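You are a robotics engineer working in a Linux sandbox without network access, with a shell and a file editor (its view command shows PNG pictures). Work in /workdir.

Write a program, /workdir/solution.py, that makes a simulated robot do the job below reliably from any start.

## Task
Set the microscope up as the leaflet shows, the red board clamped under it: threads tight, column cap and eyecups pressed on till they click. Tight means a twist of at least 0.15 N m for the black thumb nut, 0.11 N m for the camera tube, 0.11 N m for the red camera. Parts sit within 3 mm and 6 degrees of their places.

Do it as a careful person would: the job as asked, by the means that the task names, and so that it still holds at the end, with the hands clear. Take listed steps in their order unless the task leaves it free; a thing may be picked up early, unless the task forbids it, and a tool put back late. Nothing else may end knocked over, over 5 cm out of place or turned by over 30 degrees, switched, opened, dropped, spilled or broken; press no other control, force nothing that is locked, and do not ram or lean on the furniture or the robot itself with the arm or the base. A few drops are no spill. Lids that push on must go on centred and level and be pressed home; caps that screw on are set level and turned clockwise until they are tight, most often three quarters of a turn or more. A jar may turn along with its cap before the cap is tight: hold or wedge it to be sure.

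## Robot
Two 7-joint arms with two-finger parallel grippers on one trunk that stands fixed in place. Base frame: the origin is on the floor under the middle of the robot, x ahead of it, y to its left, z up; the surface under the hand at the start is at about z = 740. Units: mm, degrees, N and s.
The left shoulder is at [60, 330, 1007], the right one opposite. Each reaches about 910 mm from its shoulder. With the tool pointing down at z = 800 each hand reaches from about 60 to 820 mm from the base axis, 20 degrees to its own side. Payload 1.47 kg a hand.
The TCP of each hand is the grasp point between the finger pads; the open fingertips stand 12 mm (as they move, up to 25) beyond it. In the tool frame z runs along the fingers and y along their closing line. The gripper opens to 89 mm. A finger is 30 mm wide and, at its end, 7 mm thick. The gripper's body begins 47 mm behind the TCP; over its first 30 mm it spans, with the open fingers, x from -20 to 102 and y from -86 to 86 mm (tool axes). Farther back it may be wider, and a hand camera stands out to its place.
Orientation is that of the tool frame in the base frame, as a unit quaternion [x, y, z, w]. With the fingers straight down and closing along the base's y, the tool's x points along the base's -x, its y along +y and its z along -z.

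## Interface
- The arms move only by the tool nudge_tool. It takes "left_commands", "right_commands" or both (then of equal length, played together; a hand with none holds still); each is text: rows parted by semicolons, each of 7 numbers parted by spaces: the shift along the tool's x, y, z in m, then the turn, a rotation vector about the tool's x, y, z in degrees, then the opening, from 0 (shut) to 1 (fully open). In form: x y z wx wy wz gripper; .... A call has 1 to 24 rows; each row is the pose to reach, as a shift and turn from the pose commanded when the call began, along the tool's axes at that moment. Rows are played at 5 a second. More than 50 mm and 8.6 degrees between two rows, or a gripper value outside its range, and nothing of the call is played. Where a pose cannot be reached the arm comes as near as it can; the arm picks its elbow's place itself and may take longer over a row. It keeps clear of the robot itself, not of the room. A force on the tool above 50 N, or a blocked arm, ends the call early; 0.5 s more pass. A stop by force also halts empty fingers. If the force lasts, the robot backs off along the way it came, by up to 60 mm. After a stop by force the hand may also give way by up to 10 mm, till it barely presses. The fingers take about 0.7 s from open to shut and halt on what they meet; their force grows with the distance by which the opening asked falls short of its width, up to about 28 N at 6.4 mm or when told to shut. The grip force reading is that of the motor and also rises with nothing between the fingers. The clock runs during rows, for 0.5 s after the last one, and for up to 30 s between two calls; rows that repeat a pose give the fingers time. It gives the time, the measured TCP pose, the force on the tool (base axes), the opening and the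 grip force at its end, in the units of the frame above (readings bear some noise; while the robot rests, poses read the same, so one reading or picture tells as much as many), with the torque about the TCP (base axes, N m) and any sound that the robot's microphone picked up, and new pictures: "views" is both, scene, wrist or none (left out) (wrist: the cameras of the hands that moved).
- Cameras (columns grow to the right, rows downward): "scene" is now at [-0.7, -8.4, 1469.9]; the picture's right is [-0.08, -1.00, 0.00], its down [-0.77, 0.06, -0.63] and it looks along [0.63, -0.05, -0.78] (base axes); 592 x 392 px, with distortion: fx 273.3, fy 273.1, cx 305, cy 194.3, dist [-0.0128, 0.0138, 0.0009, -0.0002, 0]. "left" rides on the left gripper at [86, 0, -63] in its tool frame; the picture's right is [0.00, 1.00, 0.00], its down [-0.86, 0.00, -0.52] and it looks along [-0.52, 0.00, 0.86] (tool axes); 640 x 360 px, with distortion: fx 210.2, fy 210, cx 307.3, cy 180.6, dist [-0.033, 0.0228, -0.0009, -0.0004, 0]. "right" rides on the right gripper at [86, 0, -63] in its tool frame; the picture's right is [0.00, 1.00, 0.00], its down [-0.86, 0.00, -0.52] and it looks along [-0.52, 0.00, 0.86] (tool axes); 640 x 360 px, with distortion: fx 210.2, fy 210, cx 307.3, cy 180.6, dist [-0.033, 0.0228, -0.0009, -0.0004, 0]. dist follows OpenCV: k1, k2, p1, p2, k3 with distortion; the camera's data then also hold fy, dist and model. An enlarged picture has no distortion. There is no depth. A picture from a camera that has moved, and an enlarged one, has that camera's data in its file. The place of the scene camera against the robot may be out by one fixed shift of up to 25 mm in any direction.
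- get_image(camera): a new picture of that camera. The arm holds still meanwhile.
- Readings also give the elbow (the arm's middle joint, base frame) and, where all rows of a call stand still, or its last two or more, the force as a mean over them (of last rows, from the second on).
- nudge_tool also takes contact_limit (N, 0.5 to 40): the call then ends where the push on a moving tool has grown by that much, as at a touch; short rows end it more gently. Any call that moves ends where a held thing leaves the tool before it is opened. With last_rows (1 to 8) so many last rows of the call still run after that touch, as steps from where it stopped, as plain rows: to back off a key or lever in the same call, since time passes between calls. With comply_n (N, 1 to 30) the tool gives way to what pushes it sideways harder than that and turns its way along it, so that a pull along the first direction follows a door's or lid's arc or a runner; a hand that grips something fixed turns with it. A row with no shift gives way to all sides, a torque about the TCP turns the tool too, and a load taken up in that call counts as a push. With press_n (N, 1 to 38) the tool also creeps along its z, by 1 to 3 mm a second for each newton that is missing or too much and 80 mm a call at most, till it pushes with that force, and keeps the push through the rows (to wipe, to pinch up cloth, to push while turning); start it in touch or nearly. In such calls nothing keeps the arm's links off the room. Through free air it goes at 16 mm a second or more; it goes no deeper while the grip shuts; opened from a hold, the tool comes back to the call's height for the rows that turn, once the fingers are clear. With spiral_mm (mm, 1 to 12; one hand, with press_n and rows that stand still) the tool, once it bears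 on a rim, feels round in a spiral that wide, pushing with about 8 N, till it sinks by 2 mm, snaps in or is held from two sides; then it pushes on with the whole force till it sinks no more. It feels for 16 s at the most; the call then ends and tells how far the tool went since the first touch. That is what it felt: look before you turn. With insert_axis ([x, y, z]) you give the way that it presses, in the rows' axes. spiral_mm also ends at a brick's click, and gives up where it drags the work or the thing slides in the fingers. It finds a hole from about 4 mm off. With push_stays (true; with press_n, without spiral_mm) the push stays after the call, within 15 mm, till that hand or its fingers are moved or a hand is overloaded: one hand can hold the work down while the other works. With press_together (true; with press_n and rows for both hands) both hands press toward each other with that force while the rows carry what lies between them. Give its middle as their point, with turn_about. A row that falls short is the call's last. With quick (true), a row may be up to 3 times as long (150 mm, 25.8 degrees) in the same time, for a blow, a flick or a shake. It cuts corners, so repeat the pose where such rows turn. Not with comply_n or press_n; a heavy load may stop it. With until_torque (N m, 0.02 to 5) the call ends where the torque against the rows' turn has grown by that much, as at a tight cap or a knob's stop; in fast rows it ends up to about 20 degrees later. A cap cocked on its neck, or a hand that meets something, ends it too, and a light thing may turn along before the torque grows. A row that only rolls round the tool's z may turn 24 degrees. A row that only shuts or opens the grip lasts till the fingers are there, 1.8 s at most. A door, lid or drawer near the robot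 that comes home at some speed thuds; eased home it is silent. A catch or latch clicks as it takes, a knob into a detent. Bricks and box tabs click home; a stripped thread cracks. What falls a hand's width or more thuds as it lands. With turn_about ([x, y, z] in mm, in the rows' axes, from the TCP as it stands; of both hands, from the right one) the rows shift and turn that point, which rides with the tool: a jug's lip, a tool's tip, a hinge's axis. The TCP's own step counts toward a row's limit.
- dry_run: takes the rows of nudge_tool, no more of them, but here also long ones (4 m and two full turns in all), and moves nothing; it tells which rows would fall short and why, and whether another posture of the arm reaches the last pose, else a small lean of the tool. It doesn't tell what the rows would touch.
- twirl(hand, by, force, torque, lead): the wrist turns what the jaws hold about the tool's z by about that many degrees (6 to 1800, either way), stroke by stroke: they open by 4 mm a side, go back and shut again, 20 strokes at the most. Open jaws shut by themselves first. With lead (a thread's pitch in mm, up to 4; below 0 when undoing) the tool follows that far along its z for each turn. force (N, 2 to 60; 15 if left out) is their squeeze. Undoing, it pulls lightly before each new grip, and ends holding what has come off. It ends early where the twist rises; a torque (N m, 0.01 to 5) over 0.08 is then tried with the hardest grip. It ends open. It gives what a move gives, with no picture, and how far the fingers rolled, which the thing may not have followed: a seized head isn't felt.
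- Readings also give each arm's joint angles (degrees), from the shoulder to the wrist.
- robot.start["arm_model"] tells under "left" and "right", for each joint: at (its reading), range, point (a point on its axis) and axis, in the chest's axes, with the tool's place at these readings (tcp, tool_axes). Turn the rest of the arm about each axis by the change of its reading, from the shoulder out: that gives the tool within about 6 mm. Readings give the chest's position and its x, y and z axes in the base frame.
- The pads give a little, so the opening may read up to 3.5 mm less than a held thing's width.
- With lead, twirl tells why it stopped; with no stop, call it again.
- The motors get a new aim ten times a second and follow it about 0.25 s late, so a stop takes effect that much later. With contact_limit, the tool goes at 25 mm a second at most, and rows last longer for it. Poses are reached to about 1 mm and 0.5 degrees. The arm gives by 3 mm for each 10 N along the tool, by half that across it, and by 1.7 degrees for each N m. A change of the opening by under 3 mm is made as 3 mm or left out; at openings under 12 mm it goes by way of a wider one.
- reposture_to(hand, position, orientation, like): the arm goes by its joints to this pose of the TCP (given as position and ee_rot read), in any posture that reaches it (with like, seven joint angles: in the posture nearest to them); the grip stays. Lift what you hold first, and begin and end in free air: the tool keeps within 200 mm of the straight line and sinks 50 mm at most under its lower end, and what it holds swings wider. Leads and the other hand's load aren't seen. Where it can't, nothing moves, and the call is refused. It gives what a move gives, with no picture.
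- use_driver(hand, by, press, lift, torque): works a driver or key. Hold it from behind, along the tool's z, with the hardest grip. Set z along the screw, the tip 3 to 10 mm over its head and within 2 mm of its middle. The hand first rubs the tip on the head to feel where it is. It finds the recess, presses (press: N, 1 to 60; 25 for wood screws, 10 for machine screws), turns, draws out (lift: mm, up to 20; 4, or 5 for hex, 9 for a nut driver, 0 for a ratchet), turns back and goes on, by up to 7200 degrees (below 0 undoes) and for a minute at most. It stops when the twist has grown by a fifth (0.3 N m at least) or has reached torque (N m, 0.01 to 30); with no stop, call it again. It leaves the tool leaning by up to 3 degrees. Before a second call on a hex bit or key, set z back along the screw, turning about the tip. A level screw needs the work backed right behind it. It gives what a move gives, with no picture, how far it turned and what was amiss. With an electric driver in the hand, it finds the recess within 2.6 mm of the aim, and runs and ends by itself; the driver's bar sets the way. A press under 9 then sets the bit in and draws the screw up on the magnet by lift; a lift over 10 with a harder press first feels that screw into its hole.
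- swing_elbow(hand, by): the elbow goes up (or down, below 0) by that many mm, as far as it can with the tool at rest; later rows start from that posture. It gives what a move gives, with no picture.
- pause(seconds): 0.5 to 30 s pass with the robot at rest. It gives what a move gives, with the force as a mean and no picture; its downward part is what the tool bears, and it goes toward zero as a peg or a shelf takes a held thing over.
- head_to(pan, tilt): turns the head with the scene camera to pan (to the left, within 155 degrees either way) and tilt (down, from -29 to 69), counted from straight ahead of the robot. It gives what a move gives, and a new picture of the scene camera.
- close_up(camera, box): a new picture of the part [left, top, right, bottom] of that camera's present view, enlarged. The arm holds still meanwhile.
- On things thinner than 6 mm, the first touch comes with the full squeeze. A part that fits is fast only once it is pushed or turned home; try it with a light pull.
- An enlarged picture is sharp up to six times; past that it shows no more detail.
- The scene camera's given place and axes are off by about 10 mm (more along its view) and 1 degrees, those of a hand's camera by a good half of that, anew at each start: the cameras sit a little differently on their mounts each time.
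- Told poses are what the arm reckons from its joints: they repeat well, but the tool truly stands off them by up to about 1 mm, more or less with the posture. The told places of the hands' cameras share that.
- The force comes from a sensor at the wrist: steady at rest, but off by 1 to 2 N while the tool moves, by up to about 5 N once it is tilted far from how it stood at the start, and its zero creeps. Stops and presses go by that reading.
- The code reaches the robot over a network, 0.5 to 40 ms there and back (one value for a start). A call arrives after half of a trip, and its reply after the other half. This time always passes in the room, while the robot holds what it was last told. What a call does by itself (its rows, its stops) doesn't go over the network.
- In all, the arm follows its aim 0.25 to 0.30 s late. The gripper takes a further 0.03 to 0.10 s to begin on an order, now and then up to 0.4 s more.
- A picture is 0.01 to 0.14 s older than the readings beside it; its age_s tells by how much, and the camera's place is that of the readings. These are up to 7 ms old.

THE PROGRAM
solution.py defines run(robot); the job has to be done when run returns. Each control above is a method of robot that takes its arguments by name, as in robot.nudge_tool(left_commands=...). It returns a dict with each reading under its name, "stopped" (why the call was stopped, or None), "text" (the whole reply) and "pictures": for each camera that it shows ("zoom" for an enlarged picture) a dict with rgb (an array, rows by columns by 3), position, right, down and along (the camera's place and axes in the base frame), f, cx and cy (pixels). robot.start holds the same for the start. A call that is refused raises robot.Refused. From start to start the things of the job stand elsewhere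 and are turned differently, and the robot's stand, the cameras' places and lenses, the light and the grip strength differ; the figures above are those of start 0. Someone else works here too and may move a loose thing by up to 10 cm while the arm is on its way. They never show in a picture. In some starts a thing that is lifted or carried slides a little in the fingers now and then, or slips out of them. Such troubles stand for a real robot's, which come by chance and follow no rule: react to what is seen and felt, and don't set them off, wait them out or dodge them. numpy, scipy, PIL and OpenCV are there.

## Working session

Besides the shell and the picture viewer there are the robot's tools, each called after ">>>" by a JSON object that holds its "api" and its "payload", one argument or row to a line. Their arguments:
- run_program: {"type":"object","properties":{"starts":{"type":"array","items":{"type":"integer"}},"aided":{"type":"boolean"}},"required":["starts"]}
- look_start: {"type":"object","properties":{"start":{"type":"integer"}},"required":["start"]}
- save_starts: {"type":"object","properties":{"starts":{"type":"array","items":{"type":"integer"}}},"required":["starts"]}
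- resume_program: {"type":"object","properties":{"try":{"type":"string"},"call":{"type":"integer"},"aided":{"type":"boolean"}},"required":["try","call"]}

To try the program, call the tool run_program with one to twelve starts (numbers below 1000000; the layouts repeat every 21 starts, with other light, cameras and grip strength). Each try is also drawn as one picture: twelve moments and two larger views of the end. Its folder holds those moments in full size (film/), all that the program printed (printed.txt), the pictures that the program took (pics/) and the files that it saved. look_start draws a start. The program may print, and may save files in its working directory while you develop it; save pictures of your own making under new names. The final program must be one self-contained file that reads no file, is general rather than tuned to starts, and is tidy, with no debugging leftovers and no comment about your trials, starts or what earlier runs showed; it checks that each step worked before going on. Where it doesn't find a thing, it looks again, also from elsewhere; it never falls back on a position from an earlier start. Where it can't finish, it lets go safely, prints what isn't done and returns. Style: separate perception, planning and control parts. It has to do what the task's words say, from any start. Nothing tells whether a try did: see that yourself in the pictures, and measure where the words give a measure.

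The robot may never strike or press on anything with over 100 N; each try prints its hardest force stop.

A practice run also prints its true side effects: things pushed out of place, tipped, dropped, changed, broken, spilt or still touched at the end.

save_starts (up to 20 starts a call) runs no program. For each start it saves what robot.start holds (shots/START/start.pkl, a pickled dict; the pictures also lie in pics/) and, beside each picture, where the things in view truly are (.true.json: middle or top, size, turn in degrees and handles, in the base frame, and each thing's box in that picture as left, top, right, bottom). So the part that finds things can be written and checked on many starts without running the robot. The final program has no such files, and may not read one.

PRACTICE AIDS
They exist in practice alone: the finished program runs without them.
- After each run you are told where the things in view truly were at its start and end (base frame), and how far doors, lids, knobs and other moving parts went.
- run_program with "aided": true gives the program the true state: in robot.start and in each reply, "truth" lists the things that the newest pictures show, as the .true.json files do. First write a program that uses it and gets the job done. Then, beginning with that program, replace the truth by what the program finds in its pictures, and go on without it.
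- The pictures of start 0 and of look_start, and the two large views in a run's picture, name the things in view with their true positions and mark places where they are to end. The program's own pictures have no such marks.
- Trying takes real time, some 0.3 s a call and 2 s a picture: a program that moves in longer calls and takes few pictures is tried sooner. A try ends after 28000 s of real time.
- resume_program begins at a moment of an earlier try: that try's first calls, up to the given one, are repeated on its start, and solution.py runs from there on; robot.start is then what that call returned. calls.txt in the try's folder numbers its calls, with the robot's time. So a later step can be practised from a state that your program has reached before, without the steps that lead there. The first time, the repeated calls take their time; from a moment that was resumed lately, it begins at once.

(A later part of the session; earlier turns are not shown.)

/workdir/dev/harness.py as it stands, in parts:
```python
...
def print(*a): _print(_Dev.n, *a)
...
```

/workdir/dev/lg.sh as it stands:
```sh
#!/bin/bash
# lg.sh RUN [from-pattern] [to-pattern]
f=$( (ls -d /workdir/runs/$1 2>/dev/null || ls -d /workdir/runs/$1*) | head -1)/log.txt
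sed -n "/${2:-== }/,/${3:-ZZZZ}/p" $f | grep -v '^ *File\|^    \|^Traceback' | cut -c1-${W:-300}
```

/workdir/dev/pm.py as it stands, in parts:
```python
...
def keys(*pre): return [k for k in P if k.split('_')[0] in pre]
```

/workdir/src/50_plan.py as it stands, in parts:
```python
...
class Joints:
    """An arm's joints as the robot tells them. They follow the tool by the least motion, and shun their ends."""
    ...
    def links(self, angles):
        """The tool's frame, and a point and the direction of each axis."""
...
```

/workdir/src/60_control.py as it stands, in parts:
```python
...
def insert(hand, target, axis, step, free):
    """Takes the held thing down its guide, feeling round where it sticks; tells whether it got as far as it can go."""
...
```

```bash
cd /workdir/dev; export OMP_NUM_THREADS=1 OPENBLAS_NUM_THREADS=1; cat > /tmp/a1.py <<'E'
import sys; sys.path.insert(0,'/workdir/dev'); from sh import *
for run in ('025_start6','025_start7','025_start10','025_start11'):
    R=rec(run); print('###',run, R.keys())
    rp=R['replies']; k=0
    if run.endswith('t6'): print(R['start']['arm_model']['right']['range'])
    for i,(n,a,r) in enumerate(rp):
        if n=='reposture_to' and isinstance(r,str):
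            h=a['hand']
            for j in range(i-1,0,-1):
                if not isinstance(rp[j][2],str) and h+'_joint angles' in rp[j][2]: print(i+1,h,np.round(rp[j][2][h+'_position']),np.round(rp[j][2][h+'_joint angles']),np.round(rp[j][2][h+'_elbow'])); break
            k+=1
            if k>5: break
E
python3 /tmp/a1.py; grep -n "REFUSED" ../runs/02[0-4]*/log.txt | cut -c1-150 | head -20
```

```text
### 025_start6 dict_keys(['start', 'replies', 'states', 'shots', 'resumed'])
[[-175.0, 175.0], [-116.0, 118.0], [-175.0, 175.0], [-3.0, 181.0], [-175.0, 175.0], [-95.0, 178.0], [-175.0, 175.0]]
706 right [ 300. -480. 1060.] [ -86.  -13.   44.  111. -171.  -78.   16.] [  94. -297. 1301.]
734 right [ 300. -479. 1060.] [ -98.  -17.   52.  112. -166.  -79.   10.] [ 109. -280. 1296.]
### 025_start7 dict_keys(['start', 'replies', 'states', 'shots', 'resumed'])
520 right [ 300. -480. 1059.] [ -86.  -13.   44.  112. -170.  -78.   15.] [  94. -297. 1301.]
548 right [ 300. -480. 1060.] [ -96.  -16.   51.  111. -167.  -79.   11.] [ 106. -286. 1298.]
### 025_start10 dict_keys(['start', 'replies', 'states', 'shots', 'resumed'])
174 right [ 300. -479. 1061.] [-110.  -24.   57.  112. -160.  -81.    2.] [ 133. -259. 1287.]
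### 025_start11 dict_keys(['start', 'replies', 'states', 'shots', 'resumed'])
459 right [ 300. -478. 1061.] [  82.   17. -128.  112. -166.  -79.   11.] [ 108. -281. 1297.]
488 right [ 299. -480. 1061.] [  80.   18. -127.  112. -166.  -80.    9.] [ 111. -280. 1296.]
495 right [ 300. -480. 1059.] [  79.   18. -127.  112. -165.  -79.    8.] [ 113. -277. 1295.]
523 right [ 301. -480. 1060.] [  83.   16. -129.  112. -167.  -79.   11.] [ 107. -284. 1297.]
527 right [ 300. -480. 1061.] [  75.   20. -124.  112. -163.  -80.    6.] [ 120. -271. 1292.]
531 right [ 299. -481. 1058.] [  81.   17. -127.  112. -166.  -79.    9.] [ 110. -282. 1297.]
../runs/020_start5/log.txt:360:  #581 REFUSED nudge_tool -1.50409 is not a number from -1.5 to 1.5
../runs/020_start5/log.txt:362:  #582 REFUSED nudge_tool row 1 steps farther than a row can; nothing moved
../runs/024_start1/log.txt:632:  #816 REFUSED reposture_to it found no way there; nothing moved
```

```bash
cd /workdir/dev; export OMP_NUM_THREADS=1 OPENBLAS_NUM_THREADS=1; sed -n 620,640p ../runs/024_start1/log.txt | cut -c1-250; cat > /tmp/a1.py <<'E'
import sys; sys.path.insert(0,'/workdir/dev'); from sh import *
R=rec('025_start11'); st=R['start']; J=Joints(st['arm_model']['right'],st['chest position'])
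R1=rec('024_start1'); 
for i in range(800,822):
    n,a,r=R1['replies'][i]
    if not isinstance(r,str) and 'left_joint angles' in r: print(i+1,n,np.round(r['left_joint angles']),np.round(r['right_joint angles']))
for q in ([ -86,-13,44,111,-171,-78,16],[82,17,-128,112,-166,-79,11]):
    q=np.array(q,float); e=np.r_[q[:4],J.HOME[4:]]
    for s in np.linspace(0,1,9):
        f,p,a=J.links(q+s*(e-q)); print(np.round(f[:3,3]),np.round(f[:3,2],2),np.round(p[3]),np.round(p[5]))
    print()
print(J.links(J.HOME)[0], J.links(J.HOME)[1])
E
python3 /tmp/a1.py
```

```text
 placed head (-0.0 -0.2 -0.0 -0.2 0.0 0.1) q(0.51) shot 216
  #809 t1562 nudge l2 p(522.7 -70.3 1078.6) F(-0.9 0.5 1.1) T(-0.09 -0.02 -0.03) w29.2 g28  
  #810 t1567 nudge l21 p(535.5 -71.5 1056.6) F(-1.0 1.2 1.4) T(-0.12 0.01 -0.05) w29.2 g28 {'contact_limit': 5} stopped in row 21 (left hand): TOUCH
 lower left -0.6
 insert True (0.7 -0.9 -0.3)
  #811 t1568 nudge l1 p(535.8 -70.6 1056.6) F(-0.4 0.9 1.3) T(-0.13 0.02 -0.06) w37.2 g0  
  #812 t1570 nudge l5 p(505.5 -70.0 1108.0) F(-0.4 1.2 1.3) T(-0.16 0.02 -0.08) w37.2 g0  
 stand True base (601.3 -41.4 740.0 -0.0 -0.0 -0.4) q(0.52) shot 218
 placed head (0.2 -0.0 -0.1 -0.1 -0.1 0.0) q(0.53) shot 219
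 placed eyepiece (-0.8 -1.5 -0.1 -0.4 -0.1 0.4) q(0.65) shot 220
 check felt (0.4 -0.9 -0.6 0.0 0.1 0.0) seen (-1.2 -0.5 -0.1 -0.2 0.5 -0.0) at (547.7 -72.0 1033.1)
  #815 t1577 nudge l24 p(296.7 479.0 1057.9) F(-0.4 0.8 1.3) T(-0.13 -0.09 -0.01) w37.2 g0  
  #816 REFUSED reposture_to it found no way there; nothing moved
 TRUTH holder 601,-40,777 y89 t0; board 602,-40,776 y-91 t0; clamp 602,4,780 y88 t1; clamp 600,-84,780 y-89 t1; sleeve 698,-40,825 y-1 t0; arm 644,-40,909 y-90 t1; body 609,-40,915 y-90 t1; head 588,-40,993 y-90 t1; eyepiece 548,-9,1033 y77 t31; eyep
== left eyecup  call 817  real 2566s
 plan 5.8s eyecup right w35 g0/0.5 (466,-256,746 l0 r75 o49)>(538,-9,1047 l30 r208 o42)
  #818 t1582 nudge r8 p(466.0 -256.9 917.8) F(0.3 0.2 -0.2) T(-0.07 0.05 0.03) w88.4 g0  
 refit eyecup True (467.7 -253.4 753.0) tilt 0.0 d (1.4 2.9 0.0) a0.0 q(0.92 0.65 0.67 0.43 0.91) shot 221
  #820 t1584 nudge r3 p(467.8 -252.5 842.0) F(-0.1 0.6 -0.1) T(-0.10 0.01 0.05) w48.4 g0  
 refit eyecup True (467.0 -254.6 753.0) tilt 0.0 d (-0.7 -1.2 -0.0) a0.0 q(0.59 0.87) shot 222
  #822 t1585 nudge r1 p(466.2 -253.5 812.5) F(0.1 0.8 0.1) T(-0.11 0.01 0.07) w48.4 g0  
802 nudge_tool [-126.  -50.  128.   86.   42.   64.  -15.] [-131.   69.  138.  131.  -40.  107. -102.]
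803 nudge_tool [-126.  -53.  130.   88.   45.   61.  -16.] [-131.   69.  138.  131.  -40.  107. -102.]
804 nudge_tool [-126.  -53.  130.   88.   45.   61.  -16.] [-131.   69.  138.  131.  -40.  107. -102.]
805 nudge_tool [-125.  -50.  127.   87.   43.   65.  -15.] [-131.   69.  138.  131.  -40.  107. -102.]
806 nudge_tool [-64. -37.  91.  95.  24.  57.  43.] [-131.   69.  138.  131.  -40.  107. -102.]
809 nudge_tool [-66. -38.  93.  96.  25.  55.  42.] [-131.   69.  138.  131.  -40.  107. -102.]
810 nudge_tool [-70. -39.  97.  97.  26.  52.  41.] [-131.   69.  138.  131.  -40.  107. -102.]
811 nudge_tool [-70. -39.  97.  97.  26.  52.  41.] [-131.   69.  138.  131.  -40.  107. -102.]
812 nudge_tool [-62. -37.  89.  95.  23.  59.  43.] [-131.   69.  138.  131.  -40.  107. -102.]
815 nudge_tool [  -3.  -43.  -20.  135.  -13.   86. -137.] [-131.   69.  138.  131.  -40.  107. -102.]
818 nudge_tool [  -3.  -43.  -20.  136.  -13.   86. -136.] [-87.  34. 105. 131. -36.  64. -76.]
820 nudge_tool [  -3.  -43.  -20.  136.  -13.   86. -136.] [-76.  31.  88. 136. -42.  52. -74.]
822 nudge_tool [  -3.  -43.  -20.  136.  -13.   86. -136.] [-70.  32.  81. 137. -45.  47. -72.]
[ 300. -485. 1061.] [ 0.01 -0.01 -1.  ] [  94. -298. 1301.] [ 353. -536. 1308.]
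[ 424. -508. 1061.] [ 0.45 -0.12 -0.88] [  94. -298. 1301.] [ 353. -536. 1308.]
[ 522. -553. 1114.] [ 0.73 -0.31 -0.61] [  94. -298. 1301.] [ 353. -536. 1308.]
[ 565. -622. 1189.] [ 0.76 -0.58 -0.3 ] [  94. -298. 1301.] [ 353. -536. 1308.]
[ 543. -702. 1251.] [ 0.54 -0.83 -0.1 ] [  94. -298. 1301.] [ 353. -536. 1308.]
[ 466. -765. 1271.] [ 0.16 -0.98 -0.08] [  94. -298. 1301.] [ 353. -536. 1308.]
[ 363. -786. 1244.] [-0.26 -0.94 -0.23] [  94. -298. 1301.] [ 353. -536. 1308.]
[ 267. -747. 1189.] [-0.59 -0.67 -0.44] [  94. -298. 1301.] [ 353. -536. 1308.]
[ 201. -655. 1138.] [-0.78 -0.25 -0.58] [  94. -298. 1301.] [ 353. -536. 1308.]

[ 301. -478. 1058.] [ 0.01  0.01 -1.  ] [ 109. -281. 1297.] [ 349. -538. 1305.]
[ 420. -515. 1058.] [ 0.43 -0.15 -0.89] [ 109. -281. 1297.] [ 349. -538. 1305.]
[ 513. -570. 1109.] [ 0.7  -0.38 -0.61] [ 109. -281. 1297.] [ 349. -538. 1305.]
[ 551. -643. 1184.] [ 0.71 -0.64 -0.3 ] [ 109. -281. 1297.] [ 349. -538. 1305.]
[ 523. -719. 1248.] [ 0.47 -0.88 -0.09] [ 109. -281. 1297.] [ 349. -538. 1305.]
[ 442. -776. 1273.] [ 0.08 -1.   -0.05] [ 109. -281. 1297.] [ 349. -538. 1305.]
[ 337. -790. 1252.] [-0.34 -0.92 -0.18] [ 109. -281. 1297.] [ 349. -538. 1305.]
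[ 241. -748. 1200.] [-0.66 -0.64 -0.38] [ 109. -281. 1297.] [ 349. -538. 1305.]
[ 179. -654. 1149.] [-0.82 -0.21 -0.53] [ 109. -281. 1297.] [ 349. -538. 1305.]

[[  -0.49    0.87    0.01  299.75]
 [   0.87    0.49   -0.   -482.36]
 [  -0.01    0.01   -1.   1061.99]
 [   0.      0.      0.      1.  ]] [[  60.2  -329.9  1007.1 ]
 [  60.2  -329.9  1007.1 ]
 [-127.22 -523.91 1121.63]
 [ -91.64 -536.63 1158.04]
 [ 223.96 -501.91 1308.09]
 [ 223.96 -501.91 1308.09]
 [ 298.24 -482.29 1211.79]]
```

```bash
cd /workdir/dev; for s in 0 14; do W=210 ./lg.sh 025_start$s "== board pinch 1.5" "== drop" | grep -v "survey\|mounts" | head -75 | cut -c1-170; echo; done | grep -v "refit\|repos" | head -110
```

```text
== board pinch 1.5
 !! TROUBLE it is not found, or no hand can take it
== board pinch 4
 !! TROUBLE it is not found, or no hand can take it
== board pinch 8
 !! TROUBLE it is not found, or no hand can take it
== board pinch 2.5
 !! TROUBLE it is not found, or no hand can take it
== drop tube call 52 real 322

== board pinch 1.5
  #53 t112 nudge r22 p(490.4 -499.5 866.2) F(0.2 0.3 0.0) T(-0.04 0.01 0.00) w48.1 g0  
  #55 t113 nudge r2 p(490.3 -499.3 831.0) F(-0.1 0.3 0.2) T(-0.04 -0.03 0.00) w48.1 g0  
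  #57 t114 nudge r2 p(490.1 -500.2 785.7) F(0.0 0.0 0.3) T(0.00 -0.01 0.01) w40.9 g0  
  #58 t115 nudge r3 p(489.4 -501.0 773.5) F(0.2 -0.2 0.4) T(0.03 0.02 0.00) w40.9 g0 {'contact_limit': 8} 
  #59 t117 nudge r9 p(489.8 -500.3 764.1) F(-0.7 0.0 1.6) T(0.01 -0.06 0.02) w40.9 g0 {'contact_limit': 5} stopped in row 9 (right hand): TOUCH
 lower left -1.9
  #60 t119 nudge r3 p(489.8 -500.3 764.1) F(-0.5 0.2 1.4) T(-0.04 -0.04 0.00) w41.2 g0  
  #61 t120 nudge r3 p(489.8 -500.3 764.1) F(-0.4 0.0 1.7) T(-0.01 -0.04 0.01) w41.2 g0  
  #62 t121 nudge r1 p(490.2 -500.1 764.9) F(0.8 0.4 2.6) T(-0.05 0.02 0.01) w34.0 g28  
  #63 t123 nudge r9 p(489.9 -500.0 805.9) F(-0.4 -0.2 0.0) T(0.03 -0.06 -0.01) w34.0 g28 {'contact_limit': 18} 
 held True (0.0 0.0 -1.2 -0.0 -0.1 0.0) q(0.87) shot 17
  #65 t128 nudge r22 p(298.7 -479.5 1059.0) F(-0.1 0.1 0.1) T(-0.01 -0.02 0.00) w34.0 g28  
  #66 t133 nudge r22 p(490.0 -499.9 805.4) F(0.3 0.2 0.4) T(-0.01 0.02 0.00) w34.0 g28  
 held True (0.1 0.0 -0.1 0.0 0.1 -0.0) q(0.88) shot 18
  #68 t135 nudge r6 p(490.3 -500.3 777.6) F(-0.3 0.3 0.1) T(-0.04 -0.05 0.00) w34.0 g28 {'contact_limit': 8} 
  #69 t138 nudge r14 p(490.5 -500.3 765.0) F(0.0 -0.1 0.3) T(0.01 -0.02 0.00) w34.0 g28 {'contact_limit': 5} stopped in row 14 (right hand): TOUCH
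 lower left 0.4
  #70 t139 nudge r1 p(490.4 -499.4 764.8) F(-0.1 -0.1 0.6) T(0.02 -0.03 0.00) w48.4 g0  
  #71 t141 nudge r7 p(489.5 -499.5 864.9) F(-0.4 0.0 0.5) T(-0.01 -0.06 0.00) w48.4 g0  
  #72 t142 nudge r1 p(489.5 -499.6 864.8) F(-0.2 0.0 0.5) T(0.00 -0.04 0.00) w57.6 g0  
  #73 t145 nudge r6 p(490.2 -499.8 914.8) F(-0.1 0.3 0.2) T(-0.04 -0.03 0.00) w57.6 g0 {'contact_limit': 15} 
  #74 t150 nudge r22 p(300.6 -480.5 1060.3) F(0.3 -0.1 0.4) T(0.00 0.03 0.00) w57.6 g0  
== board pinch 4
  #76 t158 nudge r22 p(490.7 -500.4 865.1) F(0.2 0.0 0.3) T(0.01 0.01 0.01) w48.4 g0  
  #78 t160 nudge r2 p(490.3 -500.2 831.5) F(-0.2 0.0 0.6) T(0.01 -0.04 0.00) w48.4 g0  
  #80 t161 nudge r2 p(491.0 -499.9 785.4) F(-0.5 0.6 0.6) T(-0.07 -0.10 0.00) w41.6 g0  
  #81 t162 nudge r3 p(490.6 -500.2 773.1) F(-0.1 0.1 0.4) T(-0.01 -0.03 0.00) w41.6 g0 {'contact_limit': 8} 
  #82 t164 nudge r9 p(490.4 -500.3 764.1) F(-0.2 -0.1 1.5) T(-0.01 0.01 0.02) w41.6 g0 {'contact_limit': 5} stopped in row 9 (right hand): TOUCH
 lower left -1.9
  #83 t165 nudge r3 p(490.4 -500.3 764.0) F(-1.1 -0.2 3.2) T(0.07 -0.03 0.02) w41.6 g0  
  #84 t166 nudge r3 p(490.4 -500.3 764.0) F(-1.0 -0.1 3.0) T(0.05 -0.03 0.03) w41.6 g0  
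  #85 t168 nudge r1 p(491.1 -499.7 764.8) F(0.3 0.5 4.8) T(0.01 0.07 -0.02) w34.0 g28  
  #86 t170 nudge r9 p(490.5 -499.5 805.7) F(-0.1 0.0 -0.2) T(0.00 -0.03 0.00) w34.0 g29 {'contact_limit': 18} 
 held True (-0.1 0.0 -1.2 -0.0 -0.2 0.0) q(0.88) shot 21
  #88 t175 nudge r22 p(299.5 -480.3 1059.6) F(0.0 0.1 -0.3) T(-0.01 -0.01 0.00) w34.0 g28  
  #89 t180 nudge r22 p(490.3 -499.7 805.6) F(-0.4 0.1 -0.2) T(0.00 -0.07 0.00) w34.0 g28  
 held True (0.1 0.0 -0.1 0.0 0.1 0.0) q(0.89) shot 22
  #91 t182 nudge r6 p(490.4 -499.1 777.6) F(-0.2 0.0 0.0) T(0.01 -0.04 0.01) w34.0 g28 {'contact_limit': 8} 
  #92 t185 nudge r14 p(491.2 -500.0 764.8) F(-0.2 -0.1 0.8) T(0.03 -0.02 0.01) w34.0 g28 {'contact_limit': 5} stopped in row 13 (right hand): TOUCH
 lower left 0.2
  #93 t186 nudge r1 p(490.2 -500.0 765.1) F(0.0 0.0 0.1) T(0.01 -0.02 0.00) w48.4 g0  
  #94 t188 nudge r7 p(490.2 -499.5 864.5) F(-0.1 0.1 -0.4) T(-0.01 -0.02 0.00) w48.4 g0  
  #95 t189 nudge r1 p(490.4 -499.5 864.9) F(-0.1 0.0 -0.2) T(-0.01 -0.02 0.00) w57.6 g0  
  #96 t192 nudge r6 p(490.6 -499.1 914.1) F(0.1 -0.2 -0.1) T(0.03 -0.01 0.00) w57.6 g0 {'contact_limit': 15} 
  #97 t197 nudge r22 p(300.3 -480.7 1060.9) F(0.1 -0.1 -0.2) T(0.01 -0.01 0.00) w57.6 g0  
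== board pinch 8
  #99 t205 nudge r22 p(490.5 -499.8 865.1) F(-0.1 -0.1 -0.3) T(0.02 -0.04 0.00) w48.4 g0  
  #101 t206 nudge r2 p(490.4 -498.5 830.6) F(0.0 -0.2 -0.1) T(0.04 -0.01 0.01) w48.4 g0  
  #103 t208 nudge r2 p(491.0 -499.8 785.8) F(-0.4 -0.4 -0.2) T(0.04 -0.07 0.00) w41.6 g0  
  #104 t209 nudge r3 p(491.2 -499.1 773.0) F(0.1 -0.1 0.0) T(0.02 0.00 0.01) w41.6 g0 {'contact_limit': 8} 
  #105 t211 nudge r9 p(490.9 -499.6 764.0) F(-0.5 -0.3 0.4) T(0.03 -0.07 0.01) w41.6 g0 {'contact_limit': 5} stopped in row 9 (right hand): TOUCH
 lower left -2.0
  #106 t213 nudge r3 p(491.0 -499.5 763.9) F(-2.0 0.0 5.0) T(0.13 0.00 0.02) w41.6 g0  
  #107 t214 nudge r3 p(491.1 -499.4 763.9) F(-3.2 0.1 7.4) T(0.13 0.01 0.03) w41.9 g1  
  #108 t215 nudge r1 p(492.5 -498.8 764.8) F(-2.6 0.9 10.7) T(0.18 -0.01 0.04) w34.0 g28  
  #109 t217 nudge r10 p(491.7 -499.6 805.4) F(-0.1 -0.2 -0.4) T(0.02 -0.03 0.00) w34.0 g28 {'contact_limit': 18} 
 held True (-0.2 0.0 -1.3 -0.0 -0.3 0.0) q(0.88) shot 25
  #111 t222 nudge r22 p(301.0 -482.1 1060.6) F(-0.1 -0.5 -0.4) T(0.06 -0.03 0.00) w34.0 g28  
  #112 t227 nudge r22 p(490.0 -500.5 805.0) F(-0.1 -0.2 0.1) T(0.03 -0.05 0.00) w34.0 g28  
 held True (0.1 0.0 -0.1 0.0 0.1 0.0) q(0.88) shot 26
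  #114 t229 nudge r6 p(490.6 -499.6 777.5) F(-0.4 -0.1 0.1) T(0.02 -0.08 0.01) w34.0 g28 {'contact_limit': 8} 
  #115 t232 nudge r14 p(491.3 -499.8 765.0) F(-0.5 -0.3 0.5) T(0.06 -0.07 0.01) w34.0 g28 {'contact_limit': 5} stopped in row 13 (right hand): TOUCH
 lower left 0.4
  #116 t233 nudge r1 p(489.8 -499.8 764.9) F(-0.1 -0.2 -0.2) T(0.02 -0.02 0.00) w48.4 g0  
  #117 t235 nudge r7 p(490.1 -498.6 864.6) F(-0.4 -0.1 -0.3) T(0.01 -0.07 0.01) w48.4 g0  
  #118 t236 nudge r1 p(490.1 -498.6 864.6) F(0.0 -0.1 -0.3) T(0.01 -0.01 0.01) w57.6 g0  
```

```bash
cd /workdir/dev; for s in 0 6 12; do grep -B9 "did not get hold" ../runs/025_start$s/log.txt | grep -v "^--\|mounts\|repos" | cut -c1-190 | head -32; echo; done; grep -n "'nut'" -A4 ../src/20_parts.py | head -20
```

```text
 SEEN [('(602 -256 746)', 180), ('(499 -590 747)', 0)]
 plan 5.5s nut right w14 g145/7.6 (602,-256,752 l35 r30 o28)>(486,-173,754 l39 r252 o28)
  #334 t736 nudge r12 p(517.4 -235.1 891.4) F(-0.3 -0.4 -0.3) T(0.01 -0.06 0.04) w88.8 g0  
 refit nut True (601.5 -257.3 746.5) tilt 180.0 d (-0.6 -0.9 0.0) a0.0 q(0.56 0.54) shot 148
  #336 t738 nudge r3 p(557.9 -245.6 830.2) F(0.3 -0.1 0.0) T(-0.01 0.02 0.00) w28.8 g0  
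 refit nut True (602.9 -257.0 746.5) tilt 180.0 d (1.3 0.3 0.0) a0.0 q(0.33 0.34 0.33 0.28 0.33 0.28 0.19 0.35 0.53) shot 149
  #338 t739 nudge r2 p(575.4 -249.1 804.9) F(0.2 -0.3 -0.5) T(0.00 -0.04 0.01) w28.8 g0  
  #339 t742 nudge r13 p(595.4 -254.8 776.0) F(0.2 -0.3 -0.2) T(0.01 0.00 0.02) w28.8 g0 {'contact_limit': 6} 
  #340 t744 nudge r1 p(595.8 -254.0 779.2) F(-0.3 0.0 5.6) T(0.00 -0.01 0.01) w0.0 g22  
 !! TROUBLE the fingers did not get hold of it
 SEEN [('(609 -258 746)', 180), ('(499 -590 747)', 0)]
 plan 9.6s nut right w14 g145/7.3 (609,-257,752 l35 r-10 o28)>(491,-178,754 l39 r60 o28)
  #378 t817 nudge r16 p(516.3 -282.1 885.8) F(0.1 -0.4 0.0) T(0.02 0.01 0.04) w88.8 g0  
 refit nut True (611.6 -258.9 746.5) tilt 180.0 d (2.4 -1.4 0.0) a0.0 q(0.53 0.55) shot 175
  #380 t819 nudge r3 p(560.5 -272.7 825.4) F(0.3 -0.4 0.0) T(0.03 0.03 0.04) w28.8 g0  
 refit nut True (612.4 -258.2 746.6) tilt 180.0 d (0.8 0.7 0.1) a0.0 q(0.44 0.29 0.42 0.47 0.48 0.45 0.30 0.30 0.49) shot 176
  #382 t820 nudge r2 p(579.2 -267.1 801.3) F(0.2 -0.2 0.0) T(0.01 0.02 0.02) w28.8 g0  
  #383 t824 nudge r13 p(598.7 -262.3 771.1) F(0.3 -0.3 0.1) T(0.01 0.01 0.03) w28.8 g0 {'contact_limit': 6} 
  #384 t826 nudge r1 p(598.1 -261.8 772.7) F(-0.5 -0.7 4.2) T(0.06 -0.05 0.04) w0.0 g23  
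 !! TROUBLE the fingers did not get hold of it
 SEEN [('(620 -249 747)', 180), ('(499 -590 747)', 0)]
 plan 12.0s nut left w14 g145/7.3 (620,-248,753 l35 r176 o28)>(540,371,754 l41 r95 o28)
  #424 t925 nudge l19 p(556.7 -177.7 887.2) F(-0.9 1.2 1.8) T(-0.03 -0.04 0.00) w88.8 g0  
 refit nut True (617.5 -247.6 746.5) tilt 180.0 d (-2.9 1.3 -0.0) a0.0 q(0.53 0.49) shot 198
  #426 t927 nudge l3 p(582.7 -207.9 826.1) F(-0.9 1.1 1.9) T(-0.02 -0.02 0.00) w28.8 g0  
 refit nut True (617.8 -248.2 746.5) tilt 180.0 d (0.3 -0.7 -0.0) a0.0 q(0.54 0.67) shot 199
  #428 t928 nudge l2 p(595.2 -221.7 801.7) F(-1.0 1.3 1.9) T(-0.03 -0.03 -0.01) w28.8 g0  
  #429 t932 nudge l13 p(608.9 -238.0 770.9) F(-0.9 1.2 1.9) T(-0.02 -0.01 0.00) w28.8 g0 {'contact_limit': 6} 
  #430 t933 nudge l1 p(609.1 -238.8 774.5) F(-1.5 1.6 5.3) T(-0.06 -0.04 -0.01) w0.0 g22  
 !! TROUBLE the fingers did not get hold of it

 SEEN [('(680 -344 747)', 180), ('(524 -467 752)', 0)]
 plan 5.9s nut right w14 g145/7.3 (679,-344,753 l35 r77 o28)>(436,-123,754 l39 r82 o28)
  #214 t430 nudge r11 p(673.6 -439.4 887.4) F(-0.1 0.5 -0.8) T(0.00 -0.03 -0.01) w88.7 g0  
 refit nut True (680.5 -345.8 746.5) tilt 180.0 d (0.6 -1.7 0.0) a0.0 q(0.58 0.53) shot 94
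  #216 t432 nudge r3 p(677.3 -397.8 826.2) F(-0.2 0.5 -0.4) T(-0.03 -0.02 -0.02) w28.5 g0  
 refit nut True (680.2 -345.5 746.5) tilt 180.0 d (-0.2 0.3 -0.0) a0.0 q(0.62 0.75) shot 95
  #218 t433 nudge r2 p(677.9 -379.3 801.2) F(-0.1 1.0 -0.5) T(-0.09 -0.01 -0.01) w28.5 g0  
  #219 t436 nudge r13 p(679.5 -358.6 770.4) F(-0.2 0.7 -0.8) T(-0.02 -0.03 -0.01) w28.5 g0 {'contact_limit': 6} 
  #220 t438 nudge r1 p(679.5 -358.6 771.0) F(0.1 0.3 -0.6) T(0.02 0.00 0.00) w0.0 g23  
 !! TROUBLE the fingers did not get hold of it
 SEEN [('(682 -333 746)', 180), ('(524 -467 752)', 0)]
 plan 10.9s nut right w14 g145/7.6 (681,-333,752 l34 r50 o28)>(441,-128,754 l39 r65 o28)
  #260 t533 nudge r11 p(613.1 -278.7 889.5) F(-0.1 0.2 -0.1) T(-0.03 0.00 -0.02) w88.7 g0  
 refit nut True (683.1 -334.5 746.5) tilt 180.0 d (1.1 -1.4 0.0) a0.0 q(0.63 0.63) shot 117
  #262 t535 nudge r3 p(648.4 -304.2 830.3) F(0.2 0.6 -0.1) T(-0.08 0.03 -0.07) w28.5 g0  
 refit nut True (682.9 -334.6 746.5) tilt 180.0 d (-0.2 -0.1 -0.0) a0.0 q(0.64 0.73) shot 118
  #264 t536 nudge r2 p(660.9 -316.2 806.0) F(0.0 0.4 -0.2) T(-0.05 -0.01 -0.03) w28.5 g0  
  #265 t539 nudge r13 p(677.1 -330.5 776.1) F(0.2 0.5 0.1) T(-0.05 0.05 -0.05) w28.5 g0 {'contact_limit': 6} 
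  #266 t540 nudge r1 p(677.3 -330.1 777.3) F(-0.1 0.8 2.6) T(-0.02 0.02 -0.04) w0.0 g23  
 !! TROUBLE the fingers did not get hold of it
 plan 11.6s nut right w14 g145/7.3 (690,-337,753 l35 r259 o28)>(441,-128,754 l39 r66 o28)
  #304 t608 nudge r24 p(555.1 -449.4 942.8) F(0.1 0.8 -0.3) T(-0.10 0.02 0.00) w88.7 g0  
  #305 t612 nudge r12 p(682.8 -433.0 888.0) F(0.0 0.5 -0.4) T(-0.03 0.00 -0.01) w88.7 g0  
 refit nut True (691.7 -337.1 746.5) tilt 180.0 d (1.0 0.9 -0.0) a0.0 q(0.64 0.61) shot 144
  #307 t613 nudge r3 p(687.0 -389.8 826.6) F(-0.1 0.6 -0.7) T(-0.02 -0.01 -0.01) w28.8 g0  
 refit nut True (691.3 -338.5 746.4) tilt 180.0 d (-0.3 -1.4 -0.1) a0.0 q(0.62 0.64) shot 145
  #309 t614 nudge r1 p(688.2 -373.3 801.7) F(-0.1 0.7 -0.4) T(-0.04 -0.01 0.00) w28.8 g0  
  #310 t617 nudge r13 p(690.7 -352.4 771.5) F(-0.1 0.5 -0.5) T(-0.03 -0.01 0.00) w28.8 g0 {'contact_limit': 6} 
  #311 t619 nudge r1 p(691.8 -353.1 774.0) F(0.0 0.2 3.0) T(-0.03 -0.03 -0.03) w0.0 g22  
 !! TROUBLE the fingers did not get hold of it

 RECOVERED clamp
== drop head call 443 real 1099
  #444 t909 nudge l14 p(733.1 218.3 926.9) F(0.0 -0.5 0.3) T(0.05 0.03 0.01) w34.3 g0  
 refit head True (759.3 241.1 777.8) tilt 37.8 d (-0.7 -0.7 -0.0) a0.1 q(0.61 0.46) shot 220
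  #446 t911 nudge l2 p(741.6 224.1 894.0) F(-0.1 -0.5 0.5) T(0.04 0.02 0.00) w34.3 g0  
 refit head True (759.3 240.8 777.8) tilt 37.8 d (-0.1 -0.3 -0.0) a0.1 q(0.59 0.41) shot 221
  #448 t912 nudge l2 p(748.7 229.8 864.4) F(-0.2 -0.6 0.2) T(0.05 0.00 0.02) w34.3 g0  
  #449 t916 nudge l13 p(757.6 237.0 830.9) F(-0.1 -0.5 0.4) T(0.03 0.01 0.00) w34.3 g0 {'contact_limit': 6} 
  #450 t917 nudge l1 p(757.5 237.0 830.8) F(-1.4 -0.2 0.7) T(0.08 0.00 0.04) w27.5 g27  
 !! TROUBLE the fingers did not get hold of it
 SEEN [('(465 -25 746)', 180), ('(744 -217 746)', 0)]
 plan 35.3s nut left w14 g145/7.6 (464,-25,752 l34 r87 o28)>(461,148,754 l39 r257 o28)
  #556 t1147 nudge l15 p(390.0 -67.7 890.5) F(-0.1 -0.9 0.7) T(0.05 0.04 0.03) w88.4 g0  
 refit nut True (464.7 -25.7 746.5) tilt 180.0 d (-0.1 -0.4 0.0) a0.0 q(0.58 0.56) shot 273
  #558 t1149 nudge l3 p(425.0 -49.0 830.0) F(-0.2 -1.1 0.8) T(0.07 0.03 0.04) w28.6 g0  
 refit nut True (464.5 -26.4 746.5) tilt 180.0 d (-0.2 -0.7 0.0) a0.0 q(0.56 0.65) shot 274
  #560 t1150 nudge l1 p(439.8 -41.7 806.3) F(0.0 -1.2 1.1) T(0.07 0.09 0.05) w28.6 g0  
  #561 t1153 nudge l13 p(458.0 -30.4 775.0) F(-0.3 -0.9 0.8) T(0.05 0.02 0.03) w28.6 g0 {'contact_limit': 6} 
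  #562 t1154 nudge l1 p(457.9 -30.3 775.1) F(-0.6 -1.0 1.6) T(0.06 0.00 0.02) w0.0 g20  
 !! TROUBLE the fingers did not get hold of it
 SEEN [('(465 149 746)', 180), ('(744 -217 746)', 0)]
 plan 32.5s nut right w14 g145/7.3 (464,149,752 l34 r81 o28)>(461,-23,754 l39 r87 o28)
  #621 t1274 nudge r16 p(531.7 81.0 887.5) F(0.7 0.1 0.3) T(-0.03 0.03 0.06) w88.7 g0  
 refit nut True (465.7 148.8 746.5) tilt 180.0 d (0.7 -0.2 0.0) a0.0 q(0.60 0.58) shot 304
  #623 t1275 nudge r3 p(503.1 111.1 826.5) F(0.8 -0.3 0.1) T(0.01 0.07 0.04) w28.9 g0  
 refit nut True (465.1 148.9 746.5) tilt 180.0 d (-0.6 0.1 -0.0) a0.0 q(0.55 0.63) shot 305
  #625 t1276 nudge r2 p(489.9 123.6 800.8) F(1.0 0.3 0.2) T(-0.05 0.09 0.10) w28.9 g0  
  #626 t1279 nudge r13 p(474.4 139.4 771.5) F(0.6 -0.4 0.4) T(0.02 0.02 0.02) w28.9 g0 {'contact_limit': 6} 
  #627 t1280 nudge r1 p(475.7 139.4 774.0) F(1.3 -0.5 4.3) T(-0.01 0.06 0.04) w0.0 g22  
 !! TROUBLE the fingers did not get hold of it
  #665 t1355 nudge l4 p(396.4 387.6 981.4) F(0.2 0.8 -1.6) T(-0.23 0.06 0.02) w88.7 g0  
  #666 t1356 nudge l3 p(466.1 318.4 923.4) F(-0.4 1.5 -2.5) T(-0.41 0.07 0.10) w88.4 g0  

188:    Kind('nut', NUT, Kind.ROUND),
189-    Kind('sleeve', SLEEVE, 4, reversible=True),
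190-    Kind('arm', ARM),
191-    Kind('cap', CAP, 4),
192-    Kind('zoom', ZOOM, mark='red', guises=4),
```

```bash
cd /workdir/dev; sed -n 1,216p ../src/20_parts.py
```

```text
# =====================================================================================
# The things: shapes in mm, each with its origin under its axis and x toward the column
# =====================================================================================

TABLE = 740.0
TOPS = TABLE + np.array([0, 6, 13, 20])
SIDES = (1, -1)
CORNERS = list(product(SIDES, SIDES))

DECK, COLUMN_X, COLUMN_TOP, SOCKET_Y, STUD_Y = 20.0, 97.0, 216.0, 96.0, 44.0
PORT = shift(17.4, 0, 62)
MOUTHS = [shift(-46.7, 31 * side, 81.7) @ turn(Y, -30) for side in SIDES]

BASE = Shape([
    block('pale', 190, 240, 3.5, DECK, x=35, corner=16),
    block('pale', 48, 48, DECK, 27, x=COLUMN_X),
    block('pale', 42, 42, 27, 30, x=COLUMN_X),
    block('metal', 26, 26, 30, COLUMN_TOP, x=COLUMN_X, fillet=1),
    *(solid for a, b in CORNERS for solid in (
        block('dark', 3, 16, DECK, 24.7, x=29 * a, y=56.5 * b),
        block('dark', 16, 3, DECK, 24.7, x=18.5 * a, y=67 * b),
        block('dark', 3.4, 25, DECK, 35.7, x=14.7 * b, y=SOCKET_Y * a),
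        block('dark', 25, 3.4, DECK, 35.7, y=SOCKET_Y * a + 14.7 * b)))], spacing=4)
HOLDER = Shape([
    block('blue', 52, 128, 0, 14, fillet=0.8),
    *(drum('metal', 6, 14, 35, y=STUD_Y * a, fillet=1) for a in SIDES),
    *(block('blue', 2, 9, 14, 20.3, x=9.5 * a, y=56 * b) for a, b in CORNERS)])
BOARD = Shape([
    block('red', 34, 62, 0, 1.8, corner=3),
    block('dark', 14, 14, 1.8, 3.2, y=13),
    block('metal', 22, 22, 1.8, 4, y=-9, corner=1.5)], spacing=2)
CLAMP = Shape([
    block('metal', 16, 34, 0, 8, fillet=0.8, bore=4, round_bore=True),
    drum('dark', 8, 1, 7, crisp=False)], spacing=2)
NUT = Shape([drum('dark', 14.8, 0, 4, bore=4), drum('dark', 24, 4, 13, bore=3.2, fillet=0.8)], spacing=2)
SLEEVE = Shape([block('dark', 38, 38, 0, 110, bore=15.3, fillet=0.4), block('dark', 33, 33, 2.2, 107.8, bore=13.5)])
ARM = Shape([
    block('pale', 52, 52, 0, 60, bore=15.2, fillet=0.6),
    block('pale', 38, 40.5, 9, 31, x=-45, fillet=0.6),
    drum('dark', 74, 12.4, 31, x=-COLUMN_X, bore=27.4, fillet=0.6),
    *(drum('dark', 34, 26.7, 40.6, frame=shift(-41, 0, 16.4) @ turn(X, 90 * a), fillet=1.2) for a in SIDES),
    *(block('pale', 11, 3.8, 31, 39, x=-54.6, y=9.2 * a) for a in SIDES)])
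CAP = Shape([
    block('dark', 34, 34, 0, 14, bore=13.2),
    block('dark', 30, 30, 11, 14, crisp=False),
    block('dark', 34, 34, 14, 16, flare=-2)], spacing=2)
ZOOM = Shape([
    drum('dark', 47.5, 0, 9.4, fillet=0.8),
    drum('pale', 54, 9.4, 49, fillet=3),
    drum('pale', 65.5, 49, 54, fillet=0.8),
    drum('dark', 56.4, 54, 86),
    block('pale', 46, 46, 86, 107.5, bore=18.8, fillet=0.3),
    block('red', 16, 9.4, 49, 53, x=38, fillet=0.5)])
HEAD = Shape([
    block('pale', 34, 34, 0, 19, x=2.6, fillet=1),
    block('pale', 61, 54, 19, 58, x=9, corner=6, fillet=6),
    block('pale', 31, 98, 22, 37, x=-27.3, corner=7, fillet=7),
    drum('dark', 30, -4, 0, frame=PORT),
    drum('metal', 20, 0, 7, frame=PORT, fillet=1.2),
    *(drum('dark', 30, -24.4, 0, frame=mouth, bore=12.5) for mouth in MOUTHS),
    *(drum('pale', 34.4, -44.4, -24.4, frame=mouth, fillet=1) for mouth in MOUTHS)])
EYEPIECE = Shape([
    drum('metal', 23, 0, 20, fillet=1.2),
    drum('dark', 30, 20, 24.4),
    drum('pale', 30, 24.4, 26.4),
    drum('dark', 30, 26.4, 42, fillet=0.5),
    drum('dark', 24, 42, 47.8, fillet=1.4),
    drum('glass', 17, 47.8, 48)], spacing=2)
EYECUP = Shape([drum('dark', 31, 0, 14, flare=2.5, bore=13)], spacing=2)
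TUBE = Shape([drum('dark', 29, 0, 35, fillet=0.6), drum('metal', 20, 35, 41.5, fillet=1.2)], spacing=2)
CAMERA = Shape([
    drum('metal', 30, 0, 7.3),
    block('red', 41.6, 41.6, 7.3, 43),
    block('red', 46, 41.6, 9.5, 40.8),
    block('red', 41.6, 46, 9.5, 40.8)])
LAMP = Shape([
    block('mirror', 24, 24, 0, 38, corner=0.5),
    drum('dark', 6.6, 38, 75),
    drum('dark', 6.6, 0, 20, frame=shift(z=75) @ turn(Y, 45), crisp=False),
    drum('dark', 18, -10, 10, frame=shift(25, 0, 80) @ turn(Y, 124), fillet=2)], spacing=2)

TRAY = Shape([block('grey', 137, 290, 0, 6), *(drum('grey', 5, 6, 15, x=-34, y=y) for y in (63, 119))], spacing=4)
NEST = Shape([
    block('grey', 128, 108, 0, 6),
    block('dark', 36, 36, 6, 6.5, x=22, crisp=False),
    *(block('grey', 8.7, 35, 6, 23, frame=shift(22) @ turn(Z, side) @ shift(22)) for side in range(0, 360, 90))],
    spacing=4)
REST = Shape([block('grey', 190, 95, 0, 6), block('grey', 30, 77, 6, 19, x=-46)], spacing=4)
LEAFLET = Shape([
    block('print', 3, 414, 0, 315, frame=turn(Y, 19)),
    block('print', 120, 414, 0, 150, frame=turn(Y, 19) @ shift(61.5), crisp=False)], spacing=6)


@dataclass(eq=False)
class Kind:
    """It is the same in as many turns as its symmetry tells; in as many as its guises, but for one painted mark.

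    It mostly lies at one of its tilts, and at one of its perches over the table.
    """
    name: str
    shape: Shape
    symmetry: int = 1
    loose: bool = True
    perches: tuple = (3,)
    tilts: tuple = (0,)
    reversible: bool = False
    soft: bool = False
    mark: str = None
    guises: int = 1

    ROUND = 24

    @property
    def turns(self):
        """The turns about z that leave it looking the same."""
        return [turn(Z, 360 * k / self.symmetry) for k in range(self.symmetry)]

    @cached_property
    def rests(self):
        """Its stable attitudes on a level top, upright first, as frames under its centre."""
        ups = [Z]
        for up in self.shape.stable_ups() if self.loose else ():
            if min(angle_between(one, other) for one in self.alike(up) for other in ups) > 20:
                ups.append(up)
        tipped = [inverse(aligned(pose(), up)) for up in ups]
        lowest = [carry(tip, self.shape.hull)[:, 2].min() if self.loose else 0.0 for tip in tipped]
        middle = self.shape.skin[0].mean(axis=0)
        return [shift(*-carry(tip, middle)[:2], -low) @ tip for tip, low in zip(tipped, lowest)]

    @cached_property
    def ups(self):
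        """All the directions, in its own frame, that point up in a stable attitude."""
        return np.array([up for rest in self.rests for up in self.alike(rest[2, :3])])

    def alike(self, direction):
        return [carry(spin, direction * (1, side, side)) for spin in self.turns for side in SIDES[:1 + self.reversible]]

    def levelled(self, frame):
        """The frame turned about the thing's middle into the nearest stable attitude."""
        up, middle = frame[:3, :3] @ self.ups[(self.ups @ frame[2, :3]).argmax()], pose(carry(frame, self.shape.centre))
        return middle @ inverse(aligned(pose(), up)) @ inverse(middle) @ frame

    def unrest(self, frame):
        """By how many degrees it is out of the nearest stable attitude."""
        return gap(frame, self.levelled(frame))[1]

    def righted(self, frame):
        """The same place: with z up if the thing is the same upside down, and with y level if it is round."""
        if self.reversible and frame[2, 2] < 0:
            frame = frame @ pose(self.shape.centre) @ turn(X, 180) @ pose(-self.shape.centre)
        return frame @ turn(Z, heading(frame[2])) if self.symmetry == self.ROUND else frame

    def oddness(self, frame):
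        """By how many degrees its tilt differs from the ways in which it mostly lies."""
        return np.abs(np.subtract(self.tilts, angle_between(frame[:3, 2], Z))).min()

    def nearest(self, frame, model):
        """The frame for the same place that is most like the model."""
        if self.reversible and frame[:3, 2] @ model[:3, 2] < 0:
            frame = frame @ pose(self.shape.centre) @ turn(X, 180) @ pose(-self.shape.centre)
        if self.symmetry == self.ROUND:
            return frame @ turn(Z, heading(model[:3, 0] @ frame[:3, :3]))
        return min((frame @ spin for spin in self.turns), key=lambda like: gap(like, model)[1])

    def apart(self, first, second):
        """Distance and angle between two of its places, whichever way it is turned."""
        distance = np.linalg.norm(carry(first, self.shape.centre) - carry(second, self.shape.centre))
        if self.symmetry == self.ROUND:
            return distance, angle_between(first[:3, 2], second[:3, 2])
        return distance, min(gap(first @ spin, second)[1] for spin in self.turns)


class Thing(Body):
    def __init__(self, kind, frame):
        super().__init__(kind.shape, frame)
        self.kind = kind


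KINDS = {kind.name: kind for kind in [
    Kind('base', BASE, loose=False),
    Kind('leaflet', LEAFLET, loose=False),
    Kind('tray', TRAY, loose=False),
    Kind('nest', NEST, loose=False),
    Kind('rest', REST, loose=False),
    Kind('holder', HOLDER, 2),
    Kind('board', BOARD, perches=(2, 13), mark='dark', guises=2),
    Kind('clamp', CLAMP, 2, perches=(2, 13), reversible=True),
    Kind('nut', NUT, Kind.ROUND),
    Kind('sleeve', SLEEVE, 4, reversible=True),
    Kind('arm', ARM),
    Kind('cap', CAP, 4),
    Kind('zoom', ZOOM, mark='red', guises=4),
    Kind('head', HEAD, tilts=(0, 34)),
    Kind('eyepiece', EYEPIECE, Kind.ROUND),
    Kind('eyecup', EYECUP, Kind.ROUND, soft=True),
    Kind('tube', TUBE, Kind.ROUND, tilts=(0, 90)),
    Kind('camera', CAMERA, 4),
    Kind('lamp', LAMP)]}

HAND_CAMERA = shift(86.17, 0, -62.26) @ turn(Y, -31.13) @ turn(Z, 90)
WIDEST = 88.8


def fingertip(width):
    """How far the fingertips stand beyond the TCP at this opening."""
    return np.sqrt(55 ** 2 - (width / 2 - 8.93) ** 2) - 29.74


def finger_solids(width):
    solids = []
    for side in SIDES:
        pad = shift(0, side * width / 2, fingertip(width)) @ turn(X, -90 * side)
        solids += [block('dark', 29.3, 38, 0, 1.95, frame=pad @ shift(y=20.1 * side), corner=3),
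                   block('dark', 32, 40, 1.95, 6.9, frame=pad @ shift(y=20 * side), corner=3.9),
                   block('dark', 17.9, 36, 6.9, 11.7, frame=pad @ shift(y=25.4 * side), corner=4)]
    return solids
```

```bash
cd /workdir/dev; export OMP_NUM_THREADS=1; cat shm.py | head -20; grep -n "refit cap" ../runs/025_start{3,6,7,11}/log.txt | cut -c1-200
```

```text
"""shm.py RUN:shot[r] ... [gN] [cN]: overlays from several runs"""
from sh import *
g=1.5; ims=[]; C=3
for a in sys.argv[1:]:
    if a[0]=='g': g=float(a[1:]); continue
    if a[0]=='c': C=int(a[1:]); continue
    r,k=a.split(':'); R=rec(r)
    for k in k.split(','):
        s=R['shots'][int(k.rstrip('r'))]; v=view_of_shot(r,R,s); T=[Thing(KINDS[n],f) for n,f in s['things']]; O=[Thing(KINDS[n],f) for n,f in s['others']]
        im=overlay(v,[] if k[-1]=='r' else T,others=O,gain=g); im=cv2.resize(im,(560,315),interpolation=cv2.INTER_AREA); cv2.putText(im,'%s %s %s'%(r,k,s['tag']),(4,14),0,.5,(255,255,0),1); ims.append(im)
mont(ims,min(len(ims),C))
../runs/025_start3/log.txt:131: refit cap True (489.0 -457.2 754.0) tilt 0.0 d (-0.3 0.5 -1.6) a5.1 q(0.50 0.23 0.21 0.27 0.17 0.37 0.42 0.32 0.44) shot 45
../runs/025_start3/log.txt:133: refit cap True (489.0 -457.7 754.0) tilt 0.0 d (-0.0 -0.5 -0.0) a0.1 q(0.29 0.23 0.25 0.29 0.32 0.31 0.24 0.46 0.43) shot 46
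../runs/025_start3/log.txt:168: refit cap True (810.7 -534.8 748.0) tilt 0.0 d (-4.7 2.3 0.0) a0.8 q(0.83 0.83 0.82) shot 71
../runs/025_start3/log.txt:388: refit cap True (810.2 -535.9 748.0) tilt 0.0 d (-0.5 -1.0 -0.0) a0.9 q(0.82 0.82) shot 140
../runs/025_start3/log.txt:390: refit cap True (810.6 -535.7 748.0) tilt 0.0 d (0.4 0.2 0.0) a0.0 q(0.73 0.79) shot 141
../runs/025_start3/log.txt:424: refit cap True (668.6 -522.7 748.0) tilt 0.0 d (0.3 0.4 -1.3) a3.9 q(0.72 0.71 0.48 0.70) shot 166
../runs/025_start6/log.txt:501: refit cap True (681.1 -399.0 748.0) tilt 0.0 d (-0.7 -1.8 -0.0) a2.1 q(0.73 0.41 0.71) shot 237
../runs/025_start6/log.txt:503: refit cap True (681.1 -398.9 748.0) tilt 0.0 d (-0.1 0.1 -0.0) a0.0 q(0.71 0.68) shot 238
../runs/025_start6/log.txt:537: refit cap True (731.0 -274.0 748.0) tilt 0.0 d (-2.2 1.3 -0.0) a0.3 q(0.82 0.67 0.74) shot 263
../runs/025_start6/log.txt:643: refit cap True (731.2 -274.8 748.0) tilt 0.0 d (-2.0 0.3 0.0) a0.1 q(0.81 0.58 0.77) shot 315
../runs/025_start6/log.txt:645: refit cap True (731.1 -275.0 748.0) tilt 0.0 d (-0.1 -0.1 0.0) a0.0 q(0.77 0.68) shot 316
../runs/025_start6/log.txt:713: refit cap True (665.4 -737.1 760.7) tilt 85.7 d (5.3 -2.0 12.7) a86.6 q(0.08 0.09 0.57 0.06 0.07 0.67 0.57 0.47 0.55) shot 361
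../runs/025_start6/log.txt:721: refit cap False (665.4 -737.1 760.7) tilt 85.7 d (0.0 0.0 0.0) a0.0 q(0.06 0.06 0.26 0.11 0.00 0.12 0.17 0.36 0.14) shot 362
../runs/025_start6/log.txt:747: refit cap True (721.2 -689.4 748.0) tilt 0.0 d (1.2 -1.2 0.0) a0.9 q(0.75 0.63) shot 387
../runs/025_start7/log.txt:25: refit cap True (631.1 -559.2 748.0) tilt 0.0 d (-0.9 1.4 -0.0) a0.1 q(0.67 0.46 0.57) shot 12
../runs/025_start7/log.txt:27: refit cap True (631.1 -559.1 748.0) tilt 0.0 d (0.0 0.0 -0.0) a0.0 q(0.65 0.54) shot 13
../runs/025_start7/log.txt:65: refit cap True (678.1 -398.1 749.0) tilt 2.8 d (-1.4 0.9 -0.7) a2.1 q(0.72 0.72 0.47 0.68) shot 34
../runs/025_start7/log.txt:268: refit cap True (676.0 -399.6 748.0) tilt 180.0 d (-1.2 1.3 -0.0) a0.5 q(0.62 0.58 0.49 0.36 0.45) shot 162
../runs/025_start7/log.txt:297: refit cap True (644.3 -731.9 757.5) tilt 93.6 d (-11.4 -3.4 -12.5) a3.8 q(0.43 0.43 0.54 0.48 0.46 0.47 0.58 0.56 0.61) shot 183
../runs/025_start7/log.txt:328: refit cap True (375.2 -538.3 768.1) tilt 18.3 d (-9.4 35.0 5.1) a35.6 q(0.15 0.19 0.13 0.08 0.18 0.09 0.08 0.30 0.18) shot 208
../runs/025_start7/log.txt:358: refit cap True (676.5 -399.9 748.0) tilt 0.0 d (-0.9 0.8 -1.7) a4.2 q(0.63 0.64 0.46 0.60) shot 233
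../runs/025_start11/log.txt:25: refit cap True (482.8 -166.4 754.0) tilt 0.0 d (1.0 0.6 -0.0) a0.4 q(0.54 0.38 0.53) shot 12
../runs/025_start11/log.txt:27: refit cap True (481.9 -166.5 754.0) tilt 0.0 d (-0.9 -0.1 -0.0) a0.1 q(0.51 0.65) shot 13
../runs/025_start11/log.txt:66: refit cap True (598.4 -359.8 756.3) tilt 7.7 d (3.7 0.6 0.5) a4.0 q(0.56 0.50 0.59 0.61) shot 34
../runs/025_start11/log.txt:535: refit cap True (598.0 -359.3 752.7) tilt 12.3 d (0.9 1.2 -0.3) a4.6 q(0.70 0.48 0.60 0.74) shot 256
```

```bash
cd /workdir/dev; export OMP_NUM_THREADS=1; python3 shm.py 025_start3:71r,141r,46r 025_start6:263r,316r,238r 025_start7:34r,233r,13r g3 c3
```

```text
(no output)
```

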